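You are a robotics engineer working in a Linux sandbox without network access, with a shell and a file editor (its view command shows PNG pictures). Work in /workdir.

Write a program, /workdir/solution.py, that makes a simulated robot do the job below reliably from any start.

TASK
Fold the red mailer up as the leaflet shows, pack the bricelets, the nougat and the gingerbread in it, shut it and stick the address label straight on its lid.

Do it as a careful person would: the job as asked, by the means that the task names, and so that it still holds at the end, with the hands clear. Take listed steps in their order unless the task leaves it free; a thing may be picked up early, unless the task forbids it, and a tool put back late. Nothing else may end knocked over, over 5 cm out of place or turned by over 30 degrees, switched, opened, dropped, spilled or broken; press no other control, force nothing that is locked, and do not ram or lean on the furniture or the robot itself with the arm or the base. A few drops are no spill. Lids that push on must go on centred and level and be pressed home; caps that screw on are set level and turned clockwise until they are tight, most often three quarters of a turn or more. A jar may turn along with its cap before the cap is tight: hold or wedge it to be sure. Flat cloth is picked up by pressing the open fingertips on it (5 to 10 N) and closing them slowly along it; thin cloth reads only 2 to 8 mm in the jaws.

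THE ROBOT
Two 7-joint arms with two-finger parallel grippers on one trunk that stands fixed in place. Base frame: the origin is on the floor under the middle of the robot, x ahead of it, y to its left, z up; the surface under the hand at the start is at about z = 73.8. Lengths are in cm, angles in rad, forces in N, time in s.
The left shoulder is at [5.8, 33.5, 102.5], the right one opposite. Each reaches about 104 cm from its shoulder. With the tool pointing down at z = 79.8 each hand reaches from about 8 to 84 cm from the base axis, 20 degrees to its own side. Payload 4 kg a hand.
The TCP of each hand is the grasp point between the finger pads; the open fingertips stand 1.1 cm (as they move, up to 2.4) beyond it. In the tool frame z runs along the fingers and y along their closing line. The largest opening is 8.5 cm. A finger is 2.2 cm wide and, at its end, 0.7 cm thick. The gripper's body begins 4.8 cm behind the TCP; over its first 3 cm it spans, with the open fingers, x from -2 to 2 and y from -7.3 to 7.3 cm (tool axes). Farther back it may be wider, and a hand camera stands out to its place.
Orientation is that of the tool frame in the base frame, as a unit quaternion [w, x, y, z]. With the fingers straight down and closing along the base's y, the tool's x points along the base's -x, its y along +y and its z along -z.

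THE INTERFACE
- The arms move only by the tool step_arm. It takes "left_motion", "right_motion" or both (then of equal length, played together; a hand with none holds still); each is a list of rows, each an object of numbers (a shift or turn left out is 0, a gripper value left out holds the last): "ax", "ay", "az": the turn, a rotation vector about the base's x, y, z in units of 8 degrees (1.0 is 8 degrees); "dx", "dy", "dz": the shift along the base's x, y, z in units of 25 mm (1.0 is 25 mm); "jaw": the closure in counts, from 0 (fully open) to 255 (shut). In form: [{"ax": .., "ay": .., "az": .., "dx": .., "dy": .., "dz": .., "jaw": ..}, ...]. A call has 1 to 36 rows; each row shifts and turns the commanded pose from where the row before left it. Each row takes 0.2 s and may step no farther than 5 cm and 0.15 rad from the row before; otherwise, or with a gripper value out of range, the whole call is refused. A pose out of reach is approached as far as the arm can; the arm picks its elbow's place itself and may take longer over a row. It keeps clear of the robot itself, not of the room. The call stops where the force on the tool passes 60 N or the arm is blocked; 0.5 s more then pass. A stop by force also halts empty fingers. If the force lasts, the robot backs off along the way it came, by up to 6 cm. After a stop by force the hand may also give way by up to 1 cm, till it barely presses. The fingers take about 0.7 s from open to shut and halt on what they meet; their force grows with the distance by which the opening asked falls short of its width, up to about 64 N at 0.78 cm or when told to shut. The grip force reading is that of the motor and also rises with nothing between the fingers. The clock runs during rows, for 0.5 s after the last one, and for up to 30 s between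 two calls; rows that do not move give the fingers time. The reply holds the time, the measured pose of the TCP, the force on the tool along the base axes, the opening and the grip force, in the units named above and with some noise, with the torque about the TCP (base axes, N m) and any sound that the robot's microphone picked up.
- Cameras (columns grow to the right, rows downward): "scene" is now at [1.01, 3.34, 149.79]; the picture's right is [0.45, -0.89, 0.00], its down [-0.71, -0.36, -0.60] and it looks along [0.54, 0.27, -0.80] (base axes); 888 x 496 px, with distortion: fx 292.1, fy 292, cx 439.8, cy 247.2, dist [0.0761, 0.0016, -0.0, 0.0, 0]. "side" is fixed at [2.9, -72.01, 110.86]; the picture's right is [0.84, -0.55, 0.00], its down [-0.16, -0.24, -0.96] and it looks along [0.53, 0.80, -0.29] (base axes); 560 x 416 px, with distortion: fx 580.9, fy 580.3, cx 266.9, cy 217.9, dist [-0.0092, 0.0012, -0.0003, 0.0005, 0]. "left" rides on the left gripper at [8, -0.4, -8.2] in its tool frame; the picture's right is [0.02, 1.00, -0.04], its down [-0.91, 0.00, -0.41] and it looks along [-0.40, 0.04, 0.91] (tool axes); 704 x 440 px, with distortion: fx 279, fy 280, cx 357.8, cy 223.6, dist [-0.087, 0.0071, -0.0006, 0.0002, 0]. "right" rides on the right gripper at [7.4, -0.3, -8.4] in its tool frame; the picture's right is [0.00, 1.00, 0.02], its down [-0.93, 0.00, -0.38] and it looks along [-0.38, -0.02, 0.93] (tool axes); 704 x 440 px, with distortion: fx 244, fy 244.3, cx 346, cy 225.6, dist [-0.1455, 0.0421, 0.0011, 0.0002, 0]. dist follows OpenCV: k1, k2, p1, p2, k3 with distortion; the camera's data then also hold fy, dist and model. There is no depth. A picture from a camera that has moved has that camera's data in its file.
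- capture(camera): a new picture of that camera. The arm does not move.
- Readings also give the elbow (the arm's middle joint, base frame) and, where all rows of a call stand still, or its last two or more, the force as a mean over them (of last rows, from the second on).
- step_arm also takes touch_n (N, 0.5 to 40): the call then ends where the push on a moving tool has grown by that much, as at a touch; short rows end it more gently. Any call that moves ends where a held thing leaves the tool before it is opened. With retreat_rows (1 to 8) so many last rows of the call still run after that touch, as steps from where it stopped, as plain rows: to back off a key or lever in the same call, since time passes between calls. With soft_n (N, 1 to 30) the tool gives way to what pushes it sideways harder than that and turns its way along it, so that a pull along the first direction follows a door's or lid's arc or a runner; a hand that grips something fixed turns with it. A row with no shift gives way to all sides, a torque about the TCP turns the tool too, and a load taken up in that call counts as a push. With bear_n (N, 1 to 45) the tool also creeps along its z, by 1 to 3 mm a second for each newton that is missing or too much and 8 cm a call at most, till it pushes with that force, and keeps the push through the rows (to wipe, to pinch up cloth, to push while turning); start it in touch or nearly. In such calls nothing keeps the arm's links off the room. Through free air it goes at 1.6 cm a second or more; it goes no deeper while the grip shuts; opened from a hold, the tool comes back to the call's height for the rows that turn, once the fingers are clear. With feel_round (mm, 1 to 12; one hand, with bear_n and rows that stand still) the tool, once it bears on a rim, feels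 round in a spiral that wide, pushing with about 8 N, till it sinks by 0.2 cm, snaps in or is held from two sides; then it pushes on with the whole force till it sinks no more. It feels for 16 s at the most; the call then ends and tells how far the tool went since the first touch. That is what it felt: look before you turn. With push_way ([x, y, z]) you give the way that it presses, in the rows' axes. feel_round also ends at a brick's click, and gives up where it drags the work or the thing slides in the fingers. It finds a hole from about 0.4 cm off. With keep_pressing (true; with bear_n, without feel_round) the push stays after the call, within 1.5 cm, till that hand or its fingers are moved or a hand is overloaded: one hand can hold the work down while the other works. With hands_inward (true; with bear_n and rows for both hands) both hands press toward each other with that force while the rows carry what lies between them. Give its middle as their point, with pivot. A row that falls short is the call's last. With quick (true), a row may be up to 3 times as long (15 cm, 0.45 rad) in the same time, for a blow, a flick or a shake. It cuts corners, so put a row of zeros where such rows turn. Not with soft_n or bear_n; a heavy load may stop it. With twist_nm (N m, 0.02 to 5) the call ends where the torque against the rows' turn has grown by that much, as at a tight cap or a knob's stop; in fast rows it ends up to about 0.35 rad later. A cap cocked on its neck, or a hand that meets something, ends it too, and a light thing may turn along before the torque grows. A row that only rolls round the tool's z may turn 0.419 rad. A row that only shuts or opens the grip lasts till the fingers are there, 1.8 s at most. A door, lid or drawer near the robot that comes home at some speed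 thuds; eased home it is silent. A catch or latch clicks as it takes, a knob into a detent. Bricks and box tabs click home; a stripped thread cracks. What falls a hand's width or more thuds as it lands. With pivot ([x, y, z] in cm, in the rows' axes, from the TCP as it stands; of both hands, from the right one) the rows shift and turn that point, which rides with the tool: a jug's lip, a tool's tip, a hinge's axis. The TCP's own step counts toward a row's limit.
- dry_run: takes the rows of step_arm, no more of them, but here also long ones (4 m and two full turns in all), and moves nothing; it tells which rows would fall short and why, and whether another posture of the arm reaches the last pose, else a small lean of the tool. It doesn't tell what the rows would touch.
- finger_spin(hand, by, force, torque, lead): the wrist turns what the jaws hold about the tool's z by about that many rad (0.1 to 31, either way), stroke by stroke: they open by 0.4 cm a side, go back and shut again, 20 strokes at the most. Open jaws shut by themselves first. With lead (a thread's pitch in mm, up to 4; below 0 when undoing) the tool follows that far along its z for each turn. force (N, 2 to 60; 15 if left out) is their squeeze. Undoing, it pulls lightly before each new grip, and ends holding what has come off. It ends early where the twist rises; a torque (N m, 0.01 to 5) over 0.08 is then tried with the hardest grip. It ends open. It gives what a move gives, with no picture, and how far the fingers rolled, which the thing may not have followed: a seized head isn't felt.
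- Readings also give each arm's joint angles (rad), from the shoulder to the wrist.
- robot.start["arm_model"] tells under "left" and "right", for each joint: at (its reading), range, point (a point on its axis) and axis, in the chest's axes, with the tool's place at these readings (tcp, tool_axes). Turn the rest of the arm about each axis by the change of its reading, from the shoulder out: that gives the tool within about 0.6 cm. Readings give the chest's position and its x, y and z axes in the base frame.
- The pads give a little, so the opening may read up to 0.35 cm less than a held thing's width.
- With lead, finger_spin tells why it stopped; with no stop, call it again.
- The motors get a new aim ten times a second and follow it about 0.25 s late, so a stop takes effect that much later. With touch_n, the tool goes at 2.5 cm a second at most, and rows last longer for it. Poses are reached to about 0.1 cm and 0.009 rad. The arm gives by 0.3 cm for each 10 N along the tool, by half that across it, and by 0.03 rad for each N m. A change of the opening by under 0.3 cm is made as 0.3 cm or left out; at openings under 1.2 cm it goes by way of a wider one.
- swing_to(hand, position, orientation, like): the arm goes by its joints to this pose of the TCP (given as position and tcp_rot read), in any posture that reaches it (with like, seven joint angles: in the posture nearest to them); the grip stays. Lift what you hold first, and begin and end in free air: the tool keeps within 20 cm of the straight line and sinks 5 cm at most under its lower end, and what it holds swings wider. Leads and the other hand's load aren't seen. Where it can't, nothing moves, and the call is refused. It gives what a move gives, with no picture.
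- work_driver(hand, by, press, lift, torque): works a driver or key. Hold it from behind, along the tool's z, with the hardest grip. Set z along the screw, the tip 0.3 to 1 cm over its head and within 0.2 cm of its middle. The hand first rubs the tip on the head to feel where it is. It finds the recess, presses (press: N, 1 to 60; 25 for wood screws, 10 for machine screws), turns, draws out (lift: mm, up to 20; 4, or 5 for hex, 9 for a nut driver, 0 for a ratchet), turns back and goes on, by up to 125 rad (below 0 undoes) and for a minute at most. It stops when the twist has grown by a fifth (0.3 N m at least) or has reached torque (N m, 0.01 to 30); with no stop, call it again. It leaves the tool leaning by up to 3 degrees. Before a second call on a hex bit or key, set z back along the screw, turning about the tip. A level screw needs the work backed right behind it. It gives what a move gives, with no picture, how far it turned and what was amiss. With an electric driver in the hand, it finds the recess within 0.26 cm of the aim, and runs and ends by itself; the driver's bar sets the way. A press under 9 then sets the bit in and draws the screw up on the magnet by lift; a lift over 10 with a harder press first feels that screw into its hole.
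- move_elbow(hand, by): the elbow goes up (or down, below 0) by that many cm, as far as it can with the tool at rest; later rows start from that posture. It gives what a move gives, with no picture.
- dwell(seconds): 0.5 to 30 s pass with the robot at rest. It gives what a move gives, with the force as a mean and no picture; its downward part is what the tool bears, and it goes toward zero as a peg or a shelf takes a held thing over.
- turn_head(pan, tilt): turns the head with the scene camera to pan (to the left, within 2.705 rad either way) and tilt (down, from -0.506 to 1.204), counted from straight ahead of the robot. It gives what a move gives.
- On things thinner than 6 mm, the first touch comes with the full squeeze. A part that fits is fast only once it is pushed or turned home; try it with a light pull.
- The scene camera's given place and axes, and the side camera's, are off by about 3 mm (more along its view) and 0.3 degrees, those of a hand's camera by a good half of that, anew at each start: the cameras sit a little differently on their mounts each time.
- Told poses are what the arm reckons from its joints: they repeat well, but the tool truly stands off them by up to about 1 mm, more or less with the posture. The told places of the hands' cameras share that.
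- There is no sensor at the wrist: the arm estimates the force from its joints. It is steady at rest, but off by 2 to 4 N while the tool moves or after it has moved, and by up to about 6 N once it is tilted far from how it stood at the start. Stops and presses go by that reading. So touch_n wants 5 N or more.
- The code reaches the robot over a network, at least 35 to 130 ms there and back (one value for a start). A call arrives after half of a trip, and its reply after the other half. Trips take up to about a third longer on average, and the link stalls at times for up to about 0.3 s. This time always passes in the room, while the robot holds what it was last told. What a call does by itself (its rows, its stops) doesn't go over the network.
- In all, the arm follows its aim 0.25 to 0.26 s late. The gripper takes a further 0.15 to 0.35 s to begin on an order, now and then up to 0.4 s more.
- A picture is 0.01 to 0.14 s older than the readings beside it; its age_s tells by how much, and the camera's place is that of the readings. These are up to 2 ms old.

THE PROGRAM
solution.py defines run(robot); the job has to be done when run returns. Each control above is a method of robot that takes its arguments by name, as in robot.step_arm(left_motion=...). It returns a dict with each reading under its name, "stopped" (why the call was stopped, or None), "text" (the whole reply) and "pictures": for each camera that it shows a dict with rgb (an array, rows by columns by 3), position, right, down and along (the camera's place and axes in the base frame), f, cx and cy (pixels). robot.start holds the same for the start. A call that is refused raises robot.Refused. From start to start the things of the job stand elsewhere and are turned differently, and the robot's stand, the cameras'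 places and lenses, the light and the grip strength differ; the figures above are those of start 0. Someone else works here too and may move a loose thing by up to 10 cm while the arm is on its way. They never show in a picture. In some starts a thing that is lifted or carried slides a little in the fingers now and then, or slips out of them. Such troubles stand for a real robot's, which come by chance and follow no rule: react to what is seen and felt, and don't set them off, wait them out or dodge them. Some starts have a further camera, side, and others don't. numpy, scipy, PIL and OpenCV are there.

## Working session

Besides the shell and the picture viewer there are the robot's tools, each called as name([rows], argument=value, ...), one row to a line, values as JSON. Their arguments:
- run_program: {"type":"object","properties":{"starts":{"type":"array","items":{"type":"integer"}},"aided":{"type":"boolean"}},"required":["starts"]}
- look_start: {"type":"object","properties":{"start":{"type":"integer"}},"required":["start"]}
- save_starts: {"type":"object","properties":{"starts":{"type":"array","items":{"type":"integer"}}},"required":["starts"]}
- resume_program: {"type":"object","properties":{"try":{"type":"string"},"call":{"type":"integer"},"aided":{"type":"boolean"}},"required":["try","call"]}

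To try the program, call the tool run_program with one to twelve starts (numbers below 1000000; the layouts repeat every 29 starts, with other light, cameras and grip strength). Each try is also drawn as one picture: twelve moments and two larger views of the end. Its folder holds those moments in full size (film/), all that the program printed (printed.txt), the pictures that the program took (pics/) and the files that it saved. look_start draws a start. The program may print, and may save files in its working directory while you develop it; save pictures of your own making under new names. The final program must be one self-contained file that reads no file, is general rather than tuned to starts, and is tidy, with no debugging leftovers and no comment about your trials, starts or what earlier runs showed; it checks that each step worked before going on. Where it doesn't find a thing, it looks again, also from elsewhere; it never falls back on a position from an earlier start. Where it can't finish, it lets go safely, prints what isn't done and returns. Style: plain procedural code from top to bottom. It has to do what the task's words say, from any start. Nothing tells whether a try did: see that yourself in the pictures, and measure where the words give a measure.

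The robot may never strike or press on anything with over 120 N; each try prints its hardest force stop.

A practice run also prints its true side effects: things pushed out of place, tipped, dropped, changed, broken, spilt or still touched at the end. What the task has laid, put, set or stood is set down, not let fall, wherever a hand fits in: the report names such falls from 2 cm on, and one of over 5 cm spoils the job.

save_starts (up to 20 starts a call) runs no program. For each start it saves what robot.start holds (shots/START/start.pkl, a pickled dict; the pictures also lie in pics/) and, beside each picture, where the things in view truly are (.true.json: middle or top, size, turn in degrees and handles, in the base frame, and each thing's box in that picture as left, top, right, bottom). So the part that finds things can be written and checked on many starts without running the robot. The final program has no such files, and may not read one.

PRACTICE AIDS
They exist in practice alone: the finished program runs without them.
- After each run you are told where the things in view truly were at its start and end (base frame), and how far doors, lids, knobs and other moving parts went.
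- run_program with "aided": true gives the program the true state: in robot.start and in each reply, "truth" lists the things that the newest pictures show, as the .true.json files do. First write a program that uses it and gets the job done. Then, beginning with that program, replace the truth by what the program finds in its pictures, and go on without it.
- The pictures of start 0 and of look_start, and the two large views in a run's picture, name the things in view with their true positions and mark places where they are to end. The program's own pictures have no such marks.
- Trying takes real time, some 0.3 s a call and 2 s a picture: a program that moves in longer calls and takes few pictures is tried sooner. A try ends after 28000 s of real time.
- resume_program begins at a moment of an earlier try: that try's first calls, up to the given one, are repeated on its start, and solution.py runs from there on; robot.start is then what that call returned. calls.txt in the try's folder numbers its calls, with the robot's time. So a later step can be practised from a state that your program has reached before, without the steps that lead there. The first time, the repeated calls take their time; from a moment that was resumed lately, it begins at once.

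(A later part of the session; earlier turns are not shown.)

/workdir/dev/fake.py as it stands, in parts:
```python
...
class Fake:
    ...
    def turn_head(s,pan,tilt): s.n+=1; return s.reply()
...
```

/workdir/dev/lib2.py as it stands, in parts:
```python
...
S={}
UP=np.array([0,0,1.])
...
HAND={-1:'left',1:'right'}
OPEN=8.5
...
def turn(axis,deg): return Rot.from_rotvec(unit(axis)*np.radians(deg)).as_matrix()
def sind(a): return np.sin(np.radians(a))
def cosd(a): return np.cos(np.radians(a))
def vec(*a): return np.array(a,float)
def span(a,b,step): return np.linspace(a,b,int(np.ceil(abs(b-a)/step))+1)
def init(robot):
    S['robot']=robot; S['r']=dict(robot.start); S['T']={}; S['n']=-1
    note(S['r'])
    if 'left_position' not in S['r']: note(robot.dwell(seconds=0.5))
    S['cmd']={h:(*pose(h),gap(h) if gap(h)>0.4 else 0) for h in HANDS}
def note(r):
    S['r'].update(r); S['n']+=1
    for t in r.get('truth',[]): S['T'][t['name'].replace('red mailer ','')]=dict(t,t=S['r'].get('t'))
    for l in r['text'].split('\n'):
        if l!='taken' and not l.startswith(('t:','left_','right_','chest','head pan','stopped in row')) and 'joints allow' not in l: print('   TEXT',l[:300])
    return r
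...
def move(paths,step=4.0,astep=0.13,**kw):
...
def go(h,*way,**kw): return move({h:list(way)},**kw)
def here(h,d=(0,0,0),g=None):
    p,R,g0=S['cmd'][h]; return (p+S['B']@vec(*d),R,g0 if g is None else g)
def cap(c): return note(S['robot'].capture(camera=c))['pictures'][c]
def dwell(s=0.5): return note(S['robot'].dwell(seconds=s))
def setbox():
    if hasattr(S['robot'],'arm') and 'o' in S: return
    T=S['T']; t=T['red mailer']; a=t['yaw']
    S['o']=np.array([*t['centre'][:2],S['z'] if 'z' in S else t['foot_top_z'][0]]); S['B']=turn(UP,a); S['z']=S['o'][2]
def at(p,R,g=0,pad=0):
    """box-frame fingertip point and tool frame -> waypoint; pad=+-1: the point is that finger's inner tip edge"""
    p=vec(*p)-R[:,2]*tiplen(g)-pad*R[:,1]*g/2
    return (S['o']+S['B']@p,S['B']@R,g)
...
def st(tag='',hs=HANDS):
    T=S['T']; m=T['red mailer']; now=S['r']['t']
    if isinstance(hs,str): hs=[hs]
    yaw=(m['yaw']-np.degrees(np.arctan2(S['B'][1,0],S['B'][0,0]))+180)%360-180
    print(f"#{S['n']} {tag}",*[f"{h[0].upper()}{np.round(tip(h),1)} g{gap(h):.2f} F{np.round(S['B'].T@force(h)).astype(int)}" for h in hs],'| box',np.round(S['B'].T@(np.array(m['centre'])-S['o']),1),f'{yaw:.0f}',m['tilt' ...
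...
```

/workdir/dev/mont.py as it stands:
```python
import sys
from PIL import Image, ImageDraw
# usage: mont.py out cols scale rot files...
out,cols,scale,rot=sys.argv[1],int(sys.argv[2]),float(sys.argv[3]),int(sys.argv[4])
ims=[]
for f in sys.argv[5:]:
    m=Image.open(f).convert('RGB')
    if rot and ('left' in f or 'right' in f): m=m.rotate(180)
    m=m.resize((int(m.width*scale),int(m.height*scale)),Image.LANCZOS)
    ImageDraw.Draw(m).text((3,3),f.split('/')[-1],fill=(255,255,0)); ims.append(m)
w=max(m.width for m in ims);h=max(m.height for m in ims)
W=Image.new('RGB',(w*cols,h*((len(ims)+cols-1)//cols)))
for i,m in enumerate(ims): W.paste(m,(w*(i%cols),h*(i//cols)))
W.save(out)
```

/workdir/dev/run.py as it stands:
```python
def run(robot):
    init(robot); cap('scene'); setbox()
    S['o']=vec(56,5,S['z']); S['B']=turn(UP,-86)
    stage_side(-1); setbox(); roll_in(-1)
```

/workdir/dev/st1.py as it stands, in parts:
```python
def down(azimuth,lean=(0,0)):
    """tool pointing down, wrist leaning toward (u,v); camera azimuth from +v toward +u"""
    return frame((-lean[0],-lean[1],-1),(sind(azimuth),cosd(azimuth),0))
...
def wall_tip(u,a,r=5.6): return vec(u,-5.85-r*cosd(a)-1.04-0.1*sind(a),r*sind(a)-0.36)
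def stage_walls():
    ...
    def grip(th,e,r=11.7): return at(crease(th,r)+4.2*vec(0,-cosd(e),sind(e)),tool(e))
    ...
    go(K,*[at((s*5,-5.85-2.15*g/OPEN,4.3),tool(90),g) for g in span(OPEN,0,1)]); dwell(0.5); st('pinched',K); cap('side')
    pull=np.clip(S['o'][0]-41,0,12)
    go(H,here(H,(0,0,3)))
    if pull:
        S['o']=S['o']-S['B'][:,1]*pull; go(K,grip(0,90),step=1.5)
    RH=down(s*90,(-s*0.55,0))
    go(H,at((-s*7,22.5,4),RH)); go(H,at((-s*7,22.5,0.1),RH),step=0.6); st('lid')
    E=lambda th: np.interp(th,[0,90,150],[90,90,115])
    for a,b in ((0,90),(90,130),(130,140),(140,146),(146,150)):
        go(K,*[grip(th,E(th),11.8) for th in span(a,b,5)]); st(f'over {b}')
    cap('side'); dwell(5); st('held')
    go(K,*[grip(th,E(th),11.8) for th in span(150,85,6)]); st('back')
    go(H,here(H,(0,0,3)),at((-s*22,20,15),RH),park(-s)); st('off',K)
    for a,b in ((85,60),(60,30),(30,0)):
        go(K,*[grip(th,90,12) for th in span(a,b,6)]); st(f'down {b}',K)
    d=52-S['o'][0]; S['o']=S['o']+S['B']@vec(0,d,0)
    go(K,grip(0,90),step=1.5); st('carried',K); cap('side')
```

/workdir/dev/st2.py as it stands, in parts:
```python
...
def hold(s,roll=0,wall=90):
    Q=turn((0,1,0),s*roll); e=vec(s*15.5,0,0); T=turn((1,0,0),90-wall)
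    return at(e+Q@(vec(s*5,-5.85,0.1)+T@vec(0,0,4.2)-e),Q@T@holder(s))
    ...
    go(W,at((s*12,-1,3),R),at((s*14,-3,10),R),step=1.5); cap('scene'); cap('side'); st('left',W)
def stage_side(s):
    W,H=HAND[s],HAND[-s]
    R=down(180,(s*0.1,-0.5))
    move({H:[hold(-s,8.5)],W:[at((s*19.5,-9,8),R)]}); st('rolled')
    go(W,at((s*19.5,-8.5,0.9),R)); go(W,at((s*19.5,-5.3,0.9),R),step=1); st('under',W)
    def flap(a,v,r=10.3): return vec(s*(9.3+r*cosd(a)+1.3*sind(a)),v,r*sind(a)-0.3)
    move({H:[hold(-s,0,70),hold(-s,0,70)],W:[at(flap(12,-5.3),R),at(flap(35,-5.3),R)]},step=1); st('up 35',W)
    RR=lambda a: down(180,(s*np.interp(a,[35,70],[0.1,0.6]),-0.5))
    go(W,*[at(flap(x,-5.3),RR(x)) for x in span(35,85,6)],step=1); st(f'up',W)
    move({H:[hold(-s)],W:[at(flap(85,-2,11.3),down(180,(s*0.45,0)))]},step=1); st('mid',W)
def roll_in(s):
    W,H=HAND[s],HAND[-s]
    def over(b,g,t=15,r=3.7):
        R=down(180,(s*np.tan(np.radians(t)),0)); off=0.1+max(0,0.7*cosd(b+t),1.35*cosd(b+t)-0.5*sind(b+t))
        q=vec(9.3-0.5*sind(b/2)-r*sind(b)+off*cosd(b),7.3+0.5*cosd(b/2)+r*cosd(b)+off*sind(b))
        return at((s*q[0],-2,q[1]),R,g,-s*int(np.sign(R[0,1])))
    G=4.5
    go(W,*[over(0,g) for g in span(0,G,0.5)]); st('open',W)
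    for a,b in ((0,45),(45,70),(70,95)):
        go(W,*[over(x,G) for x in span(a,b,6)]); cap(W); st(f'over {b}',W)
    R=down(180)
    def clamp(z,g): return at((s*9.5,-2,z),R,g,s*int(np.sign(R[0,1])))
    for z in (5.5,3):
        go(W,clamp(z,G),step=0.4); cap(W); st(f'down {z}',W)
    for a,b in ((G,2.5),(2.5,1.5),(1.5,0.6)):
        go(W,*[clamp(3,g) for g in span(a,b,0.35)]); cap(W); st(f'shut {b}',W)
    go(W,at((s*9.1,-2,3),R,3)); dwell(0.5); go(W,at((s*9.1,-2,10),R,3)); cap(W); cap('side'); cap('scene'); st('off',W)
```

resume_program(try="017_start0", call=48, aided=true)

```text
start 0: the program ran to its end; ended at 132 s after 30 calls; force stops 5, the hardest at 73 N; side effects: gp box front is still touched; gp box left inner is still touched; picture: runs/021_start0/film.png
truly, at the start (base frame, cm): red mailer middle [41.3, 10.6, 73.9], turned -86.0 degrees; bricelets middle [34.7, -22.1, 74.6], turned -73.0 degrees; red mailer inside top [41.7, 10.7, 74.0], turned -86.0 degrees; nougat middle [46.8, -25.9, 74.6], turned 56.0 degrees; gingerbread middle [57.8, -21.2, 74.6], turned 56.0 degrees; address label middle [48.0, 40.5, 81.3], turned -64.0 degrees; red mailer left back ear middle [49.8, 22.9, 73.9], turned to 0.0 degrees (shut 90.0, open 0.0); red mailer left outer wall middle [40.4, 23.6, 73.9], turned to -0.0 degrees (shut 90.0, open 0.0); red mailer left wall top middle [40.2, 27.4, 73.9], turned to 0.0 degrees (shut 90.0, open 0.0); red mailer left lid wing middle [59.4, 23.1, 73.9], turned to 0.0 degrees (shut 90.0, open 0.0); red mailer left inner wall middle [40.0, 31.1, 73.9], turned to 0.0 degrees (shut 90.0, open 0.0); label feeder middle [51.4, 42.2, 77.5], turned -64.0 degrees; red mailer back wall middle [50.7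, 11.2, 73.9], turned to -0.0 degrees (shut 90.0, open 0.0); red mailer right inner wall middle [42.6, -9.9, 73.9], turned to 0.0 degrees (shut 90.0, open 0.0); red mailer lid middle [60.0, 11.8, 73.9], turned to 0.0 degrees (shut 90.0, open 0.0); red mailer right wall top middle [42.4, -6.1, 73.9], turned to 0.0 degrees (shut 90.0, open 0.0)
truly, at the end (base frame, cm): red mailer middle [59.5, 4.5, 73.9], turned -91.0 degrees; bricelets middle [36.1, -26.0, 74.6], turned -88.0 degrees; red mailer inside top [59.9, 4.5, 74.0], turned -91.0 degrees; nougat middle [46.7, -26.5, 74.6], turned 55.0 degrees; gingerbread middle [61.5, -24.3, 74.6], turned 20.0 degrees; address label middle [48.0, 40.5, 81.3], turned -64.0 degrees; red mailer front wall middle [53.3, 4.7, 77.4], turned to 84.8 degrees (shut 90.0, open 0.0); red mailer right front ear middle [53.1, -7.0, 77.3], turned to 0.7 degrees (shut 90.0, open 0.0); red mailer left inner wall middle [59.7, 14.6, 81.9], turned to 45.0 degrees (shut 90.0, open 0.0); red mailer left front ear middle [56.2, 14.0, 77.5], turned to 84.2 degrees (shut 90.0, open 0.0); red mailer left wall top middle [59.8, 17.9, 80.1], turned to 52.6 degrees (shut 90.0, open 0.0); red mailer left outer wall middle [59.8, 15.9, 76.9], turned to 55.5 degrees (shut 90.0, open 0.0); red mailer right outer wall middle [59.2, -8.4, 73.9], turned to 0.1 degrees (shut 90.0, open 0.0); red mailer left back ear middle [64.7, 14.3, 78.0], turned to 72.2 degrees (shut 90.0, open 0.0); red mailer right wall top middle [59.1, -12.2, 73.9], turned to 0.9 degrees (shut 90.0, open 0.0); red mailer back wall middle [66.9, 4.4, 77.2], turned to 65.4 degrees (shut 90.0, open 0.0)
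truly, parts that move: red mailer left back ear turns from 90 (shut) to 0 (open) degrees: 0 at the start, 0 to 105 on the way, 72.2 at the end; red mailer left outer wall turns from 90 (shut) to 0 (open) degrees: -0 at the start, -0 to 91.2 on the way, 55.5 at the end; red mailer left wall top turns from 90 (shut) to 0 (open) degrees: 0 at the start, -0.2 to 99 on the way, 52.6 at the end; red mailer left lid wing turns from 90 (shut) to 0 (open) degrees: 0 at the start, 0 to 0.6 on the way, 0.6 at the end; red mailer left inner wall turns from 90 (shut) to 0 (open) degrees: 0 at the start, -30.9 to 67.1 on the way, 45 at the end; red mailer back wall turns from 90 (shut) to 0 (open) degrees: -0 at the start, -0 to 69.4 on the way, 65.4 at the end; red mailer right inner wall turns from 90 (shut) to 0 (open) degrees: 0 at the start, 0 to 0 on the way, 0 at the end; red mailer lid turns from 90 (shut) to 0 (open) degrees: 0 at the start, 0 to 0 on the way, 0 at the end
```

```bash
cd /workdir && cat $(dev/L)/log.txt; P=$(dev/L)/pics; python3 dev/mont.py v/a.png 3 0.7 1 $P/*left.png
```

```text
#2 rolled L[-19.5  -9.1   8. ] g0.00 F[1 1 2] R[ 5.8 -6.   5.7] g0.20 F[2 1 4] | box [ 0.4 -0.   2.1] 0 8 bw=69 fw=90 lfe=74 row=2 rwt=5
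#4 under L[-19.5  -5.4   0.8] g0.00 F[-1  0  1] | box [ 0.4 -0.   2.1] 0 8 bw=69 fw=89 lfe=74 row=2 rwt=5
#5 up 35 L[-18.4  -5.4   5.6] g0.00 F[ 0 -1 -1] | box [0.2 0.5 0.1] -1 0 fw=69 lbe=64 lfe=74 liw=3 low=35 lwt=4
#6 up L[-11.5  -5.4   9.9] g0.00 F[-3  1  0] | box [0.2 0.4 0.1] -1 0 fw=69 lbe=83 lfe=84 liw=5 low=76 lwt=6
#7 mid L[-11.6  -2.6  10.8] g0.00 F[ -2 -11   1] | box [0.7 2.1 0.4] -5 3 bw=65 fw=83 lbe=83 lfe=87 liw=4 low=76 lwt=4
#8 open L[-12.8  -2.6  10.6] g4.48 F[  0 -11  -1] | box [0.7 2.1 0.4] -5 3 bw=65 fw=83 lbe=86 lfe=88 liw=4 low=82 lwt=4
#10 over 45 L[-8.9 -2.8 10.2] g4.61 F[ -2 -14   4] | box [0.9 2.1 0.4] -5 3 bw=65 fw=83 lbe=91 lfe=90 liw=12 low=90 lwt=13
#12 over 70 L[-7.7 -2.9  8.8] g4.72 F[ -3 -15   8] | box [0.9 2.2 0.3] -5 2 bw=65 fw=83 lbe=86 lfe=88 liw=11 low=82 lwt=41
#14 over 95 L[-7.3 -3.   8. ] g4.84 F[ -7 -22  27] | box [1.2 2.5 0.1] -5 0 bw=65 fw=84 lbe=86 lfe=88 liw=-22 low=82 lwt=76
#16 down 5.5 L[-7.  -3.   7.3] g4.84 F[ -7 -26  36] | box [1.2 2.6 0.1] -5 0 fw=84 lbe=94 lfe=88 liw=-31 low=83 lwt=99
   TEXT stops so far: 1, the hardest at 65 N
   stopped: stopped in row 4 (left hand): the force on the tool passed its limit at 65 N (the readings are from after the 
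#18 down 3 L[-6.8 -2.9  7.5] g4.64 F[-2 -4  6] | box [1.2 2.7 0.1] -4 0 bw=65 fw=86 lbe=91 lfe=89 liw=-5 low=84 lwt=78
   TEXT stops so far: 2, the hardest at 72 N
   stopped: stopped in row 3 (left hand): the force on the tool passed its limit at 72 N (the readings are from after the 
#20 shut 2.5 L[-6.4 -2.3  7.1] g4.28 F[-1 -2  6] | box [1.3 3.2 0.1] -5 0 bw=66 fw=85 lbe=105 lfe=102 liw=16 low=91 lwt=64
   TEXT stops so far: 3, the hardest at 72 N
   stopped: stopped in row 4 (left hand): the force on the tool passed its limit at 60 N (the readings are from after the 
#22 shut 1.5 L[-6.6 -2.   6.8] g3.60 F[-1 -3  8] | box [1.3 3.2 0.1] -5 0 bw=66 fw=85 lbe=98 lfe=90 liw=67 low=90 lwt=35
   TEXT stops so far: 4, the hardest at 73 N
   stopped: stopped in row 3 (left hand): the force on the tool passed its limit at 73 N (the readings are from after the 
#24 shut 0.6 L[-6.5 -1.8  7.3] g1.12 F[-1 -1  7] | box [1.3 3.3 0.1] -5 0 bw=65 fw=85 lbe=90 lfe=89 liw=67 low=87 lwt=37
   TEXT stops so far: 5, the hardest at 73 N
   stopped: stopped in row 2 (left hand): the force on the tool passed its limit at 61 N (the readings are from after the 
   TEXT stops so far: 5, the hardest at 73 N
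   TEXT stops so far: 5, the hardest at 73 N
#30 off L[-9.1 -2.1  9.6] g2.95 F[ 1  1 -1] | box [0.7 3.5 0.1] -5 0 bw=65 fw=85 lbe=72 lfe=84 liw=45 low=56 lwt=53
```

```bash
cd /workdir
python3 - <<'EOF'
s=open('dev/st2.py').read()
a=s.index('def stage_side')
s=s[:a]+'''def stage_side(s):
    W,H=HAND[s],HAND[-s]
    R=down(180,(s*0.42,0)); back=R[:,1]*s*np.sign(R[0,1])
    def hook(a,roll=0,out=0):
        e=vec(-s*15.5,0,0); end=e+turn((0,1,0),-s*roll)@(vec(s*(9.3+14.55*cosd(a)),-1.5,14.55*sind(a))-e)
        return at(end+2.6*R[:,2]+1.35*back+vec(s*out,0,0),R)
    p=hook(-3,12,1.5)
    move({H:[hold(-s,12)],W:[(p[0]+8*UP,*p[1:])]}); st('rolled')
    go(W,p); go(W,hook(-3,12),step=1); st('under',W)
    move({H:[hold(-s,12*(1-f),90-20*min(1,3*f)) for f in span(0,1,0.15)],W:[hook(38*f,12*(1-f)) for f in span(0,1,0.15)]},step=1); st('up 35',W)
    go(W,*[hook(x) for x in span(38,88,4)]); st(f'up',W)
    go(H,hold(-s)); st('wall',W)
def roll_in(s):
    W,H=HAND[s],HAND[-s]; v=-1.5
    def over(b,g,t=23):
        r=np.interp(b,[0,90],[4.3,4.6])
        R=down(180,(s*np.tan(np.radians(t)),0)); off=0.1+max(0,0.7*cosd(b+t),1.35*cosd(b+t)-0.5*sind(b+t))
        q=vec(9.3-0.5*sind(b/2)-r*sind(b)+off*cosd(b),7.3+0.5*cosd(b/2)+r*cosd(b)+off*sind(b))
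        return at((s*q[0],v,q[1]),R,g,-s*int(np.sign(R[0,1])))
    G=7.3
    go(W,*[over(0,g) for g in span(0,G,0.5)]); st('open',W)
    for a,b in ((0,45),(45,70),(70,90)):
        go(W,*[over(x,G) for x in span(a,b,6)]); cap(W); st(f'over {b}',W)
    R=down(180)
    def clamp(z,g): return at((s*9.5,v,z),R,g,s*int(np.sign(R[0,1])))
    G=4.7
    for z in (5,3):
        r=go(W,clamp(z,G),step=0.4,astep=0.05,touch_n=20); cap(W); st(f'down {z}',W)
        if r['stopped']: return
    for a,b in ((G,2.5),(2.5,1.5),(1.5,0.6)):
        go(W,*[clamp(3,g) for g in span(a,b,0.35)]); cap(W); st(f'shut {b}',W)
    go(W,at((s*9.1,v,3),R,3)); dwell(0.5); go(W,at((s*9.1,v,10),R,3)); cap(W); cap('side'); cap('scene'); st('off',W)
'''
open('dev/st2.py','w').write(s)
EOF
dev/B lib2.py st1.py st2.py run.py
```

```text
(no output)
```

resume_program(try="017_start0", call=48, aided=true)

```text
start 0: the program ran to its end; ended at 134 s after 31 calls; force stops 0; side effects: gp box front is still touched; picture: runs/022_start0/film.png
truly, at the start (base frame, cm): red mailer middle [41.3, 10.6, 73.9], turned -86.0 degrees; bricelets middle [34.7, -22.1, 74.6], turned -73.0 degrees; red mailer inside top [41.7, 10.7, 74.0], turned -86.0 degrees; nougat middle [46.8, -25.9, 74.6], turned 56.0 degrees; gingerbread middle [57.8, -21.2, 74.6], turned 56.0 degrees; address label middle [48.0, 40.5, 81.3], turned -64.0 degrees; red mailer left back ear middle [49.8, 22.9, 73.9], turned to 0.0 degrees (shut 90.0, open 0.0); red mailer left outer wall middle [40.4, 23.6, 73.9], turned to -0.0 degrees (shut 90.0, open 0.0); red mailer left wall top middle [40.2, 27.4, 73.9], turned to 0.0 degrees (shut 90.0, open 0.0); red mailer left lid wing middle [59.4, 23.1, 73.9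], turned to 0.0 degrees (shut 90.0, open 0.0); red mailer left inner wall middle [40.0, 31.1, 73.9], turned to 0.0 degrees (shut 90.0, open 0.0); label feeder middle [51.4, 42.2, 77.5], turned -64.0 degrees; red mailer back wall middle [50.7, 11.2, 73.9], turned to -0.0 degrees (shut 90.0, open 0.0); red mailer right inner wall middle [42.6, -9.9, 73.9], turned to 0.0 degrees (shut 90.0, open 0.0); red mailer lid middle [60.0, 11.8, 73.9], turned to 0.0 degrees (shut 90.0, open 0.0); red mailer right wall top middle [42.4, -6.1, 73.9], turned to 0.0 degrees (shut 90.0, open 0.0)
truly, at the end (base frame, cm): red mailer middle [56.1, 5.1, 74.0], turned -86.0 degrees; bricelets middle [36.1, -26.0, 74.6], turned -88.0 degrees; red mailer inside top [56.5, 5.1, 74.1], turned -86.0 degrees; nougat middle [46.7, -26.5, 74.6], turned 55.0 degrees; gingerbread middle [61.1, -23.3, 74.6], turned 31.0 degrees; address label middle [48.0, 40.5, 81.3], turned -64.0 degrees; red mailer left inner wall middle [55.3, 16.3, 82.0], turned to 71.6 degrees (shut 90.0, open 0.0); red mailer front wall middle [50.2, 4.6, 77.5], turned to 89.3 degrees (shut 90.0, open 0.0); red mailer right front ear middle [51.1, -7.0, 77.3], turned to 1.0 degrees (shut 90.0, open 0.0); red mailer left wall top middle [55.0, 19.1, 79.8], turned to 23.9 degrees (shut 90.0, open 0.0); red mailer left front ear middle [52.1, 14.0, 77.5], turned to 86.8 degrees (shut 90.0, open 0.0); red mailer left outer wall middle [55.2, 16.7, 76.8], turned to 49.1 degrees (shut 90.0, open 0.0); red mailer left back ear middle [60.3, 15.5, 78.2], turned to 68.5 degrees (shut 90.0, open 0.0); red mailer right outer wall middle [57.1, -7.8, 73.9], turned to 0.5 degrees (shut 90.0, open 0.0); red mailer left lid wing middle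 [66.4, 17.0, 85.9], turned to 0.6 degrees (shut 90.0, open 0.0); red mailer right wall top middle [57.3, -11.6, 73.9], turned to 0.9 degrees (shut 90.0, open 0.0)
truly, parts that move: red mailer left back ear turns from 90 (shut) to 0 (open) degrees: 0 at the start, 0 to 95.4 on the way, 68.5 at the end; red mailer left outer wall turns from 90 (shut) to 0 (open) degrees: -0 at the start, -0 to 90.5 on the way, 49.1 at the end; red mailer left wall top turns from 90 (shut) to 0 (open) degrees: 0 at the start, -0.2 to 53.9 on the way, 23.9 at the end; red mailer left lid wing turns from 90 (shut) to 0 (open) degrees: 0 at the start, 0 to 0.6 on the way, 0.6 at the end; red mailer left inner wall turns from 90 (shut) to 0 (open) degrees: 0 at the start, -0.2 to 127.2 on the way, 71.6 at the end; red mailer back wall turns from 90 (shut) to 0 (open) degrees: -0 at the start, -0 to 69.3 on the way, 66.1 at the end; red mailer right inner wall turns from 90 (shut) to 0 (open) degrees: 0 at the start, 0 to 0 on the way, 0 at the end; red mailer lid turns from 90 (shut) to 0 (open) degrees: 0 at the start, 0 to 0 on the way, 0 at the end
```

```bash
cd /workdir && cat $(dev/L)/log.txt; P=$(dev/L)/pics; python3 dev/mont.py v/a.png 3 0.7 1 $P/*left.png
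```

```text
#2 rolled L[-24.9  -1.5  12.5] g0.00 F[0 0 0] R[ 6.2 -5.9  6.4] g0.20 F[2 0 5] | box [0.6 0.1 3. ] 0 11 bw=69 fw=90 lfe=74 row=2 rwt=8
#4 under L[-23.3  -1.5   4.5] g0.00 F[-1  2  2] | box [0.6 0.1 3. ] 0 11 bw=69 fw=90 row=2 rwt=8
#5 up 35 L[-21.   -1.5   6. ] g0.00 F[-3  2  0] | box [0.1 0.1 0.1] 0 0 fw=70 lbe=64 lfe=74 liw=11 low=27 lwt=11
#6 up L[-10.1  -1.5  11.6] g0.00 F[-2  2  0] | box [0.  0.1 0.1] 0 0 fw=70 lbe=87 lfe=88 liw=7 low=85 lwt=7
#7 wall L[-10.1  -1.5  11.6] g0.00 F[-3  2  0] | box [0.  0.  0.1] 0 0 fw=90 lbe=88 lfe=89 liw=6 low=86 lwt=6
#8 open L[-13.8  -1.5  10.6] g7.36 F[-1  1  3] | box [0.  0.1 0.1] 0 0 fw=90 lbe=88 lfe=89 liw=4 low=86 lwt=5
#10 over 45 L[-9.6 -1.5  9.7] g7.36 F[-3  1  2] | box [0.  0.1 0.1] 0 0 fw=90 lbe=92 lfe=90 liw=14 low=90 lwt=28
#12 over 70 L[-8.1 -1.6  7.9] g7.36 F[0 2 1] | box [0.  0.1 0.1] 0 0 bw=65 fw=90 lbe=95 lfe=90 liw=14 low=90 lwt=54
#14 over 90 L[-7.7 -1.6  6.3] g7.36 F[0 2 3] | box [0.  0.1 0.1] 0 0 bw=65 fw=89 lbe=95 lfe=90 liw=36 low=90 lwt=51
#16 down 5 L[-7.1 -1.5  5. ] g4.72 F[-3  0  4] | box [0.  0.1 0.1] 0 0 bw=65 fw=89 lbe=89 lfe=90 liw=92 low=89 lwt=29
#18 down 3 L[-7.  -1.4  3.9] g4.88 F[-2 -2 18] | box [0.  0.1 0.1] 0 0 bw=65 fw=89 lbe=90 lfe=90 liw=107 low=90 lwt=22
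#20 shut 2.5 L[-7.9 -1.3  3.8] g3.01 F[ 4  1 15] | box [0.  0.1 0.1] 0 0 bw=65 fw=89 lbe=90 lfe=97 liw=116 low=90 lwt=29
#22 shut 1.5 L[-8.4 -1.4  3.8] g1.96 F[ 4  0 14] | box [0.  0.1 0.1] 0 0 bw=65 fw=89 lbe=90 lfe=94 liw=120 low=90 lwt=38
#24 shut 0.6 L[-8.9 -1.4  3.4] g0.92 F[ 4  2 10] | box [0.  0.1 0.1] 0 0 bw=66 fw=89 lbe=90 lfe=90 liw=127 low=90 lwt=48
   stopped: stopped in row 2 (left hand): the held thing left the tool; the commanded pose is now the measured one
#31 off L[-9.1 -1.5 10. ] g3.01 F[-2  0 -2] | box [-0.1  0.1  0.2] 0 1 fw=89 lbe=68 lfe=87 liw=72 low=49 lwt=24
```

View /workdir/v/a.png

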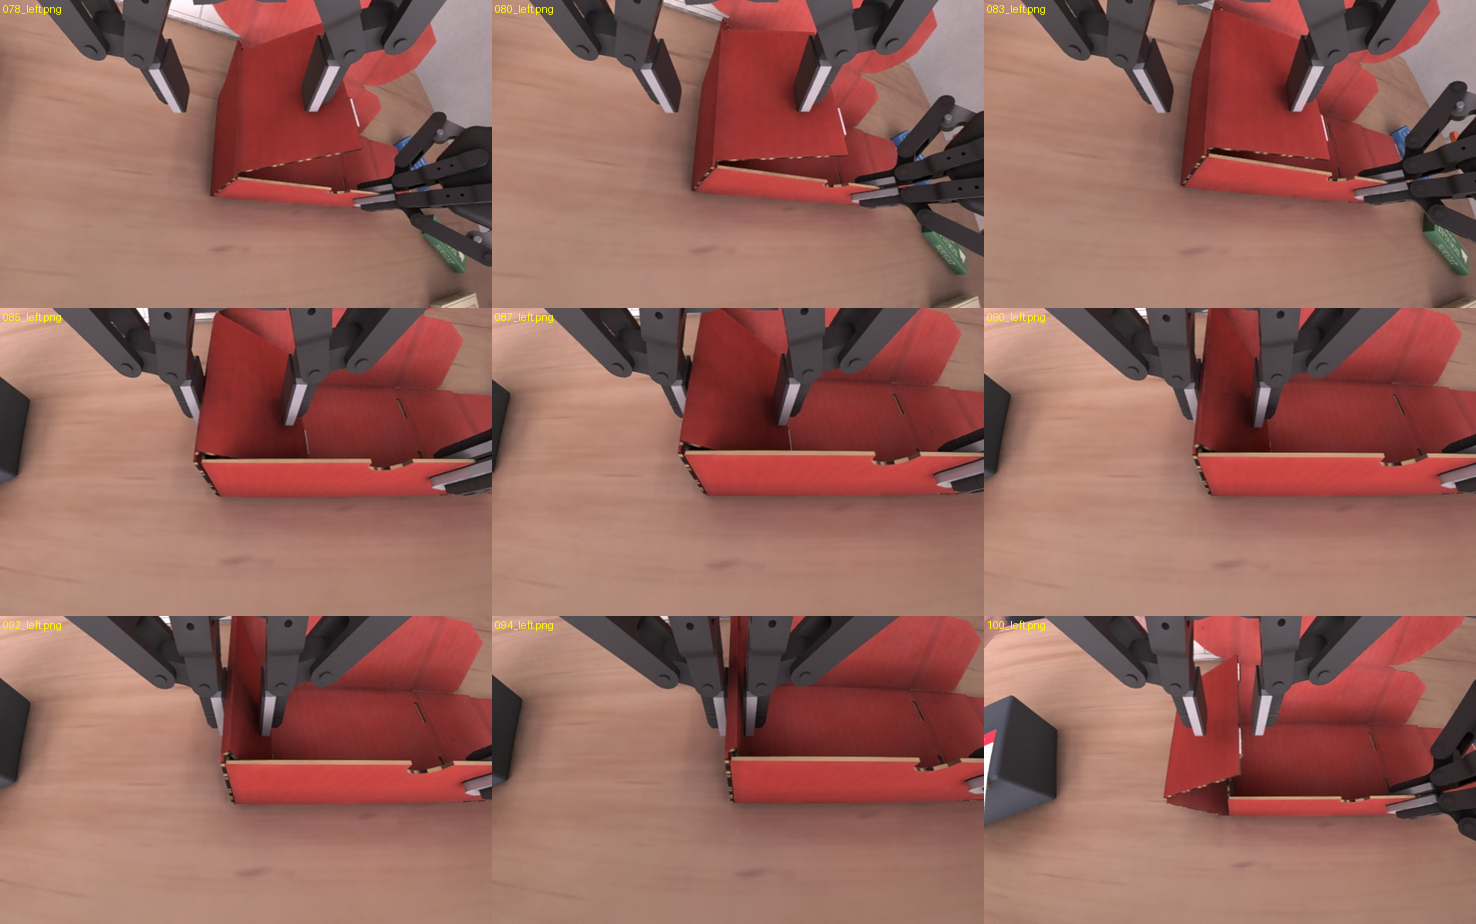

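```bash
cd /workdir
python3 - <<'EOF'
s=open('dev/st2.py').read()
a=s.index('    G=7.3')
s=s[:a]+'''    G=4.2
    go(W,*[over(0,g) for g in span(0,G,0.5)]); st('open',W)
    for a,b in ((0,45),(45,80)):
        go(W,*[over(x,G,23*(1-x/80)) for x in span(a,b,6)]); cap(W); st(f'over {b}',W)
    R=down(180)
    def clamp(z,g,u=9.5): return at((s*u,v,z),R,g,s*int(np.sign(R[0,1])))
    for z in (7.6,7.3,7.0):
        go(W,clamp(z,G,8.6),step=0.3); st(f'press {z}',W)
    cap(W); dwell(3); st('held',W)
    go(W,clamp(7.9,G,8.6),step=0.3); st('eased',W)
    go(W,*[clamp(7.9,G+d,8.6+d) for d in span(0,1.8,0.3)]); st('wide',W)
    go(W,clamp(6,6,10.4),step=0.4); st('astride',W)
    for z,G in ((5.2,4.9),(4.3,4)):
        r=go(W,clamp(z,G),step=0.15,touch_n=20); cap(W); st(f'down {z}',W)
        if r['stopped']: return
    for a,b in ((G,2.5),(2.5,1.5),(1.5,0.6)):
        go(W,*[clamp(4.1,g) for g in span(a,b,0.35)]); cap(W); st(f'shut {b}',W)
    go(W,at((s*9.1,v,4.1),R,3)); dwell(0.5); go(W,at((s*9.1,v,10),R,3)); cap(W); cap('side'); cap('scene'); st('off',W)
'''
open('dev/st2.py','w').write(s)
EOF
cat > dev/run.py <<'EOF'
def run(robot):
    init(robot); cap('scene'); setbox()
    roll_in(-1)
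EOF
dev/B lib2.py st1.py st2.py run.py
```

```text
(no output)
```

resume_program(try="022_start0", call=55, aided=true)

```text
start 0: the program ran to its end; ended at 141 s after 30 calls; force stops 0; side effects: gp box front is still touched; picture: runs/023_start0/film.png
truly, at the start (base frame, cm): red mailer middle [41.3, 10.6, 73.9], turned -86.0 degrees; bricelets middle [34.7, -22.1, 74.6], turned -73.0 degrees; red mailer inside top [41.7, 10.7, 74.0], turned -86.0 degrees; nougat middle [46.8, -25.9, 74.6], turned 56.0 degrees; gingerbread middle [57.8, -21.2, 74.6], turned 56.0 degrees; address label middle [48.0, 40.5, 81.3], turned -64.0 degrees; red mailer left back ear middle [49.8, 22.9, 73.9], turned to 0.0 degrees (shut 90.0, open 0.0); red mailer left outer wall middle [40.4, 23.6, 73.9], turned to -0.0 degrees (shut 90.0, open 0.0); red mailer left wall top middle [40.2, 27.4, 73.9], turned to 0.0 degrees (shut 90.0, open 0.0); red mailer left lid wing middle [59.4, 23.1, 73.9], turned to 0.0 degrees (shut 90.0, open 0.0); red mailer left inner wall middle [40.0, 31.1, 73.9], turned to 0.0 degrees (shut 90.0, open 0.0); label feeder middle [51.4, 42.2, 77.5], turned -64.0 degrees; red mailer back wall middle [50.7, 11.2, 73.9], turned to -0.0 degrees (shut 90.0, open 0.0); red mailer right inner wall middle [42.6, -9.9, 73.9], turned to 0.0 degrees (shut 90.0, open 0.0); red mailer lid middle [60.0, 11.8, 73.9], turned to 0.0 degrees (shut 90.0, open 0.0); red mailer right wall top middle [42.4, -6.1, 73.9], turned to 0.0 degrees (shut 90.0, open 0.0)
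truly, at the end (base frame, cm): red mailer middle [56.1, 5.0, 73.9], turned -86.0 degrees; bricelets middle [36.1, -26.0, 74.6], turned -88.0 degrees; red mailer inside top [56.5, 5.1, 74.0], turned -86.0 degrees; nougat middle [46.7, -26.5, 74.6], turned 55.0 degrees; gingerbread middle [61.1, -23.3, 74.6], turned 31.0 degrees; address label middle [48.0, 40.5, 81.3], turned -64.0 degrees; red mailer left inner wall middle [55.2, 16.3, 82.0], turned to 70.3 degrees (shut 90.0, open 0.0); red mailer front wall middle [50.2, 4.6, 77.4], turned to 89.4 degrees (shut 90.0, open 0.0); red mailer right front ear middle [51.1, -7.1, 77.3], turned to 1.0 degrees (shut 90.0, open 0.0); red mailer left wall top middle [55.0, 19.1, 79.6], turned to 23.1 degrees (shut 90.0, open 0.0); red mailer left front ear middle [52.1, 14.0, 77.3], turned to 87.0 degrees (shut 90.0, open 0.0); red mailer left outer wall middle [55.2, 16.7, 76.6], turned to 49.6 degrees (shut 90.0, open 0.0); red mailer left back ear middle [60.3, 15.4, 78.0], turned to 68.8 degrees (shut 90.0, open 0.0); red mailer right outer wall middle [57.1, -7.9, 73.9], turned to 0.3 degrees (shut 90.0, open 0.0); red mailer left lid wing middle [66.3, 17.1, 85.8], turned to 0.6 degrees (shut 90.0, open 0.0); red mailer right wall top middle [57.3, -11.7, 73.9], turned to 1.2 degrees (shut 90.0, open 0.0)
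truly, parts that move: red mailer left back ear turns from 90 (shut) to 0 (open) degrees: 0 at the start, 0 to 95.8 on the way, 68.8 at the end; red mailer left outer wall turns from 90 (shut) to 0 (open) degrees: -0 at the start, -0 to 90.6 on the way, 49.6 at the end; red mailer left wall top turns from 90 (shut) to 0 (open) degrees: 0 at the start, -0.2 to 54.4 on the way, 23.1 at the end; red mailer left lid wing turns from 90 (shut) to 0 (open) degrees: 0 at the start, 0 to 0.6 on the way, 0.6 at the end; red mailer left inner wall turns from 90 (shut) to 0 (open) degrees: 0 at the start, -0.2 to 128 on the way, 70.3 at the end; red mailer back wall turns from 90 (shut) to 0 (open) degrees: -0 at the start, -0 to 69.3 on the way, 66 at the end; red mailer right inner wall turns from 90 (shut) to 0 (open) degrees: 0 at the start, 0 to 0 on the way, 0 at the end; red mailer lid turns from 90 (shut) to 0 (open) degrees: 0 at the start, 0 to 0 on the way, 0 at the end
```

```bash
cd /workdir && cat $(dev/L)/log.txt; P=$(dev/L)/pics; python3 dev/mont.py v/a.png 3 0.7 1 $P/*left.png
```

```text
#2 open L[-12.4  -1.5  11.2] g4.25 F[0 0 2] | box [0.  0.1 0.1] 0 0 fw=90 lbe=87 lfe=89 liw=4 low=85 lwt=5
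#4 over 45 L[-8.3 -1.5 10.9] g4.25 F[-3  1  2] | box [0.  0.1 0.1] 0 0 fw=90 lbe=92 lfe=90 liw=14 low=90 lwt=28
#6 over 80 L[-6.6 -1.5  8.7] g4.25 F[-2  0  2] | box [0.  0.1 0.1] 0 0 bw=65 fw=89 lbe=96 lfe=90 liw=23 low=90 lwt=54
#7 press 7.6 L[-6.5 -1.5  7.6] g4.28 F[-1  1  4] | box [0.  0.1 0.1] 0 0 bw=65 fw=89 lbe=95 lfe=90 liw=39 low=90 lwt=51
#8 press 7.3 L[-6.4 -1.5  7.6] g4.28 F[-1  0  7] | box [0.  0.1 0.1] 0 0 bw=65 fw=89 lbe=96 lfe=90 liw=39 low=90 lwt=51
#9 press 7.0 L[-6.4 -1.5  7.6] g4.28 F[-2 -1 13] | box [0.  0.1 0.1] 0 0 bw=65 fw=89 lbe=96 lfe=90 liw=40 low=90 lwt=51
#11 held L[-6.4 -1.5  7.6] g4.28 F[-2 -1 13] | box [0.  0.1 0.1] 0 0 bw=65 fw=89 lbe=96 lfe=90 liw=40 low=90 lwt=51
#12 eased L[-6.5 -1.5  7.8] g4.28 F[-1  1  0] | box [0.  0.1 0.1] 0 0 bw=65 fw=89 lbe=94 lfe=90 liw=38 low=90 lwt=50
#13 wide L[-7.4 -1.5  7.9] g6.08 F[0 0 1] | box [0.  0.1 0.1] 0 0 bw=65 fw=90 lbe=88 lfe=89 liw=38 low=87 lwt=52
#14 astride L[-7.4 -1.5  6. ] g6.08 F[-1  2  4] | box [0.  0.1 0.1] 0 0 bw=65 fw=89 lbe=89 lfe=89 liw=73 low=88 lwt=37
#16 down 5.2 L[-7.  -1.5  5.2] g4.91 F[-2  1  4] | box [0.  0.1 0.1] 0 0 bw=65 fw=89 lbe=90 lfe=90 liw=88 low=89 lwt=31
#18 down 4.3 L[-7.4 -1.5  4.8] g4.12 F[-2 -1 11] | box [0.  0.1 0.1] 0 0 bw=65 fw=89 lbe=89 lfe=90 liw=106 low=90 lwt=22
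#20 shut 2.5 L[-7.9 -1.5  4.7] g3.01 F[ 2  0 12] | box [0.  0.1 0.1] 0 0 bw=65 fw=89 lbe=90 lfe=90 liw=114 low=90 lwt=23
#22 shut 1.5 L[-8.2 -1.5  4.7] g2.32 F[ 4  1 12] | box [0.  0.1 0.1] 0 0 bw=66 fw=89 lbe=90 lfe=96 liw=118 low=91 lwt=30
#24 shut 0.6 L[-8.9 -1.5  4.6] g1.01 F[ 3 -2 11] | box [0.  0.1 0.1] 0 0 bw=66 fw=89 lbe=90 lfe=91 liw=127 low=90 lwt=44
#30 off L[-9.  -1.6  9.9] g3.04 F[-1  0 -1] | box [0.  0.1 0.1] 0 0 fw=89 lbe=69 lfe=87 liw=70 low=50 lwt=23
```

```bash
cd /workdir
python3 - <<'EOF'
s=open('dev/st1.py').read()
a=s.index("    d=52-S['o'][0]")
s=s[:a]+'''    S['o']=S['o']+S['B']@vec(0,pull+3,0)
    go(K,grip(0,90),step=1.5); st('carried',K)
    RH=down(180,(-s*0.45,0))
    go(H,at((-s*5,2.5,12),RH),at((-s*5,2.5,2),RH)); go(H,at((-s*5,2.5,-0.2),RH),step=0.6); st('floor')
    go(K,here(K,g=5)); go(K,here(K,(0,-2,0),g=OPEN),here(K,(0,-2,6),g=OPEN)); st('let go',K)
    R=down(180,(s*0.3,0))
    go(K,at((u,-13,10),R),at(wall_tip(u,20)+vec(0,-1.5,0),R))
    for a,b in ((20,120),(120,145),(145,160),(160,170),(170,180)):
        r=go(K,*[at(wall_tip(u,x),R) for x in span(a,b,6)],touch_n=25 if b>160 else 40); st(f'over {b}',K)
    dwell(5); st('held',K)
    go(K,*[at(wall_tip(u,x),R) for x in span(170,50,8)]); st('rest',K)
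'''
s=s.replace("((0,90),(90,130),(130,140),(140,146),(146,150))","((0,140),(140,147))").replace("((85,60),(60,30),(30,0))","((85,0),)").replace("span(150,85","span(147,85").replace("; cap('side')","").replace("cap('side'); ","")
open('dev/st1.py','w').write(s)
EOF
cat > dev/run.py <<'EOF'
def run(robot):
    init(robot); setbox()
    note(robot.turn_head(pan=0.0,tilt=1.1))
    stage_walls()
EOF
dev/B lib2.py st1.py st2.py run.py
```

```text
(no output)
```

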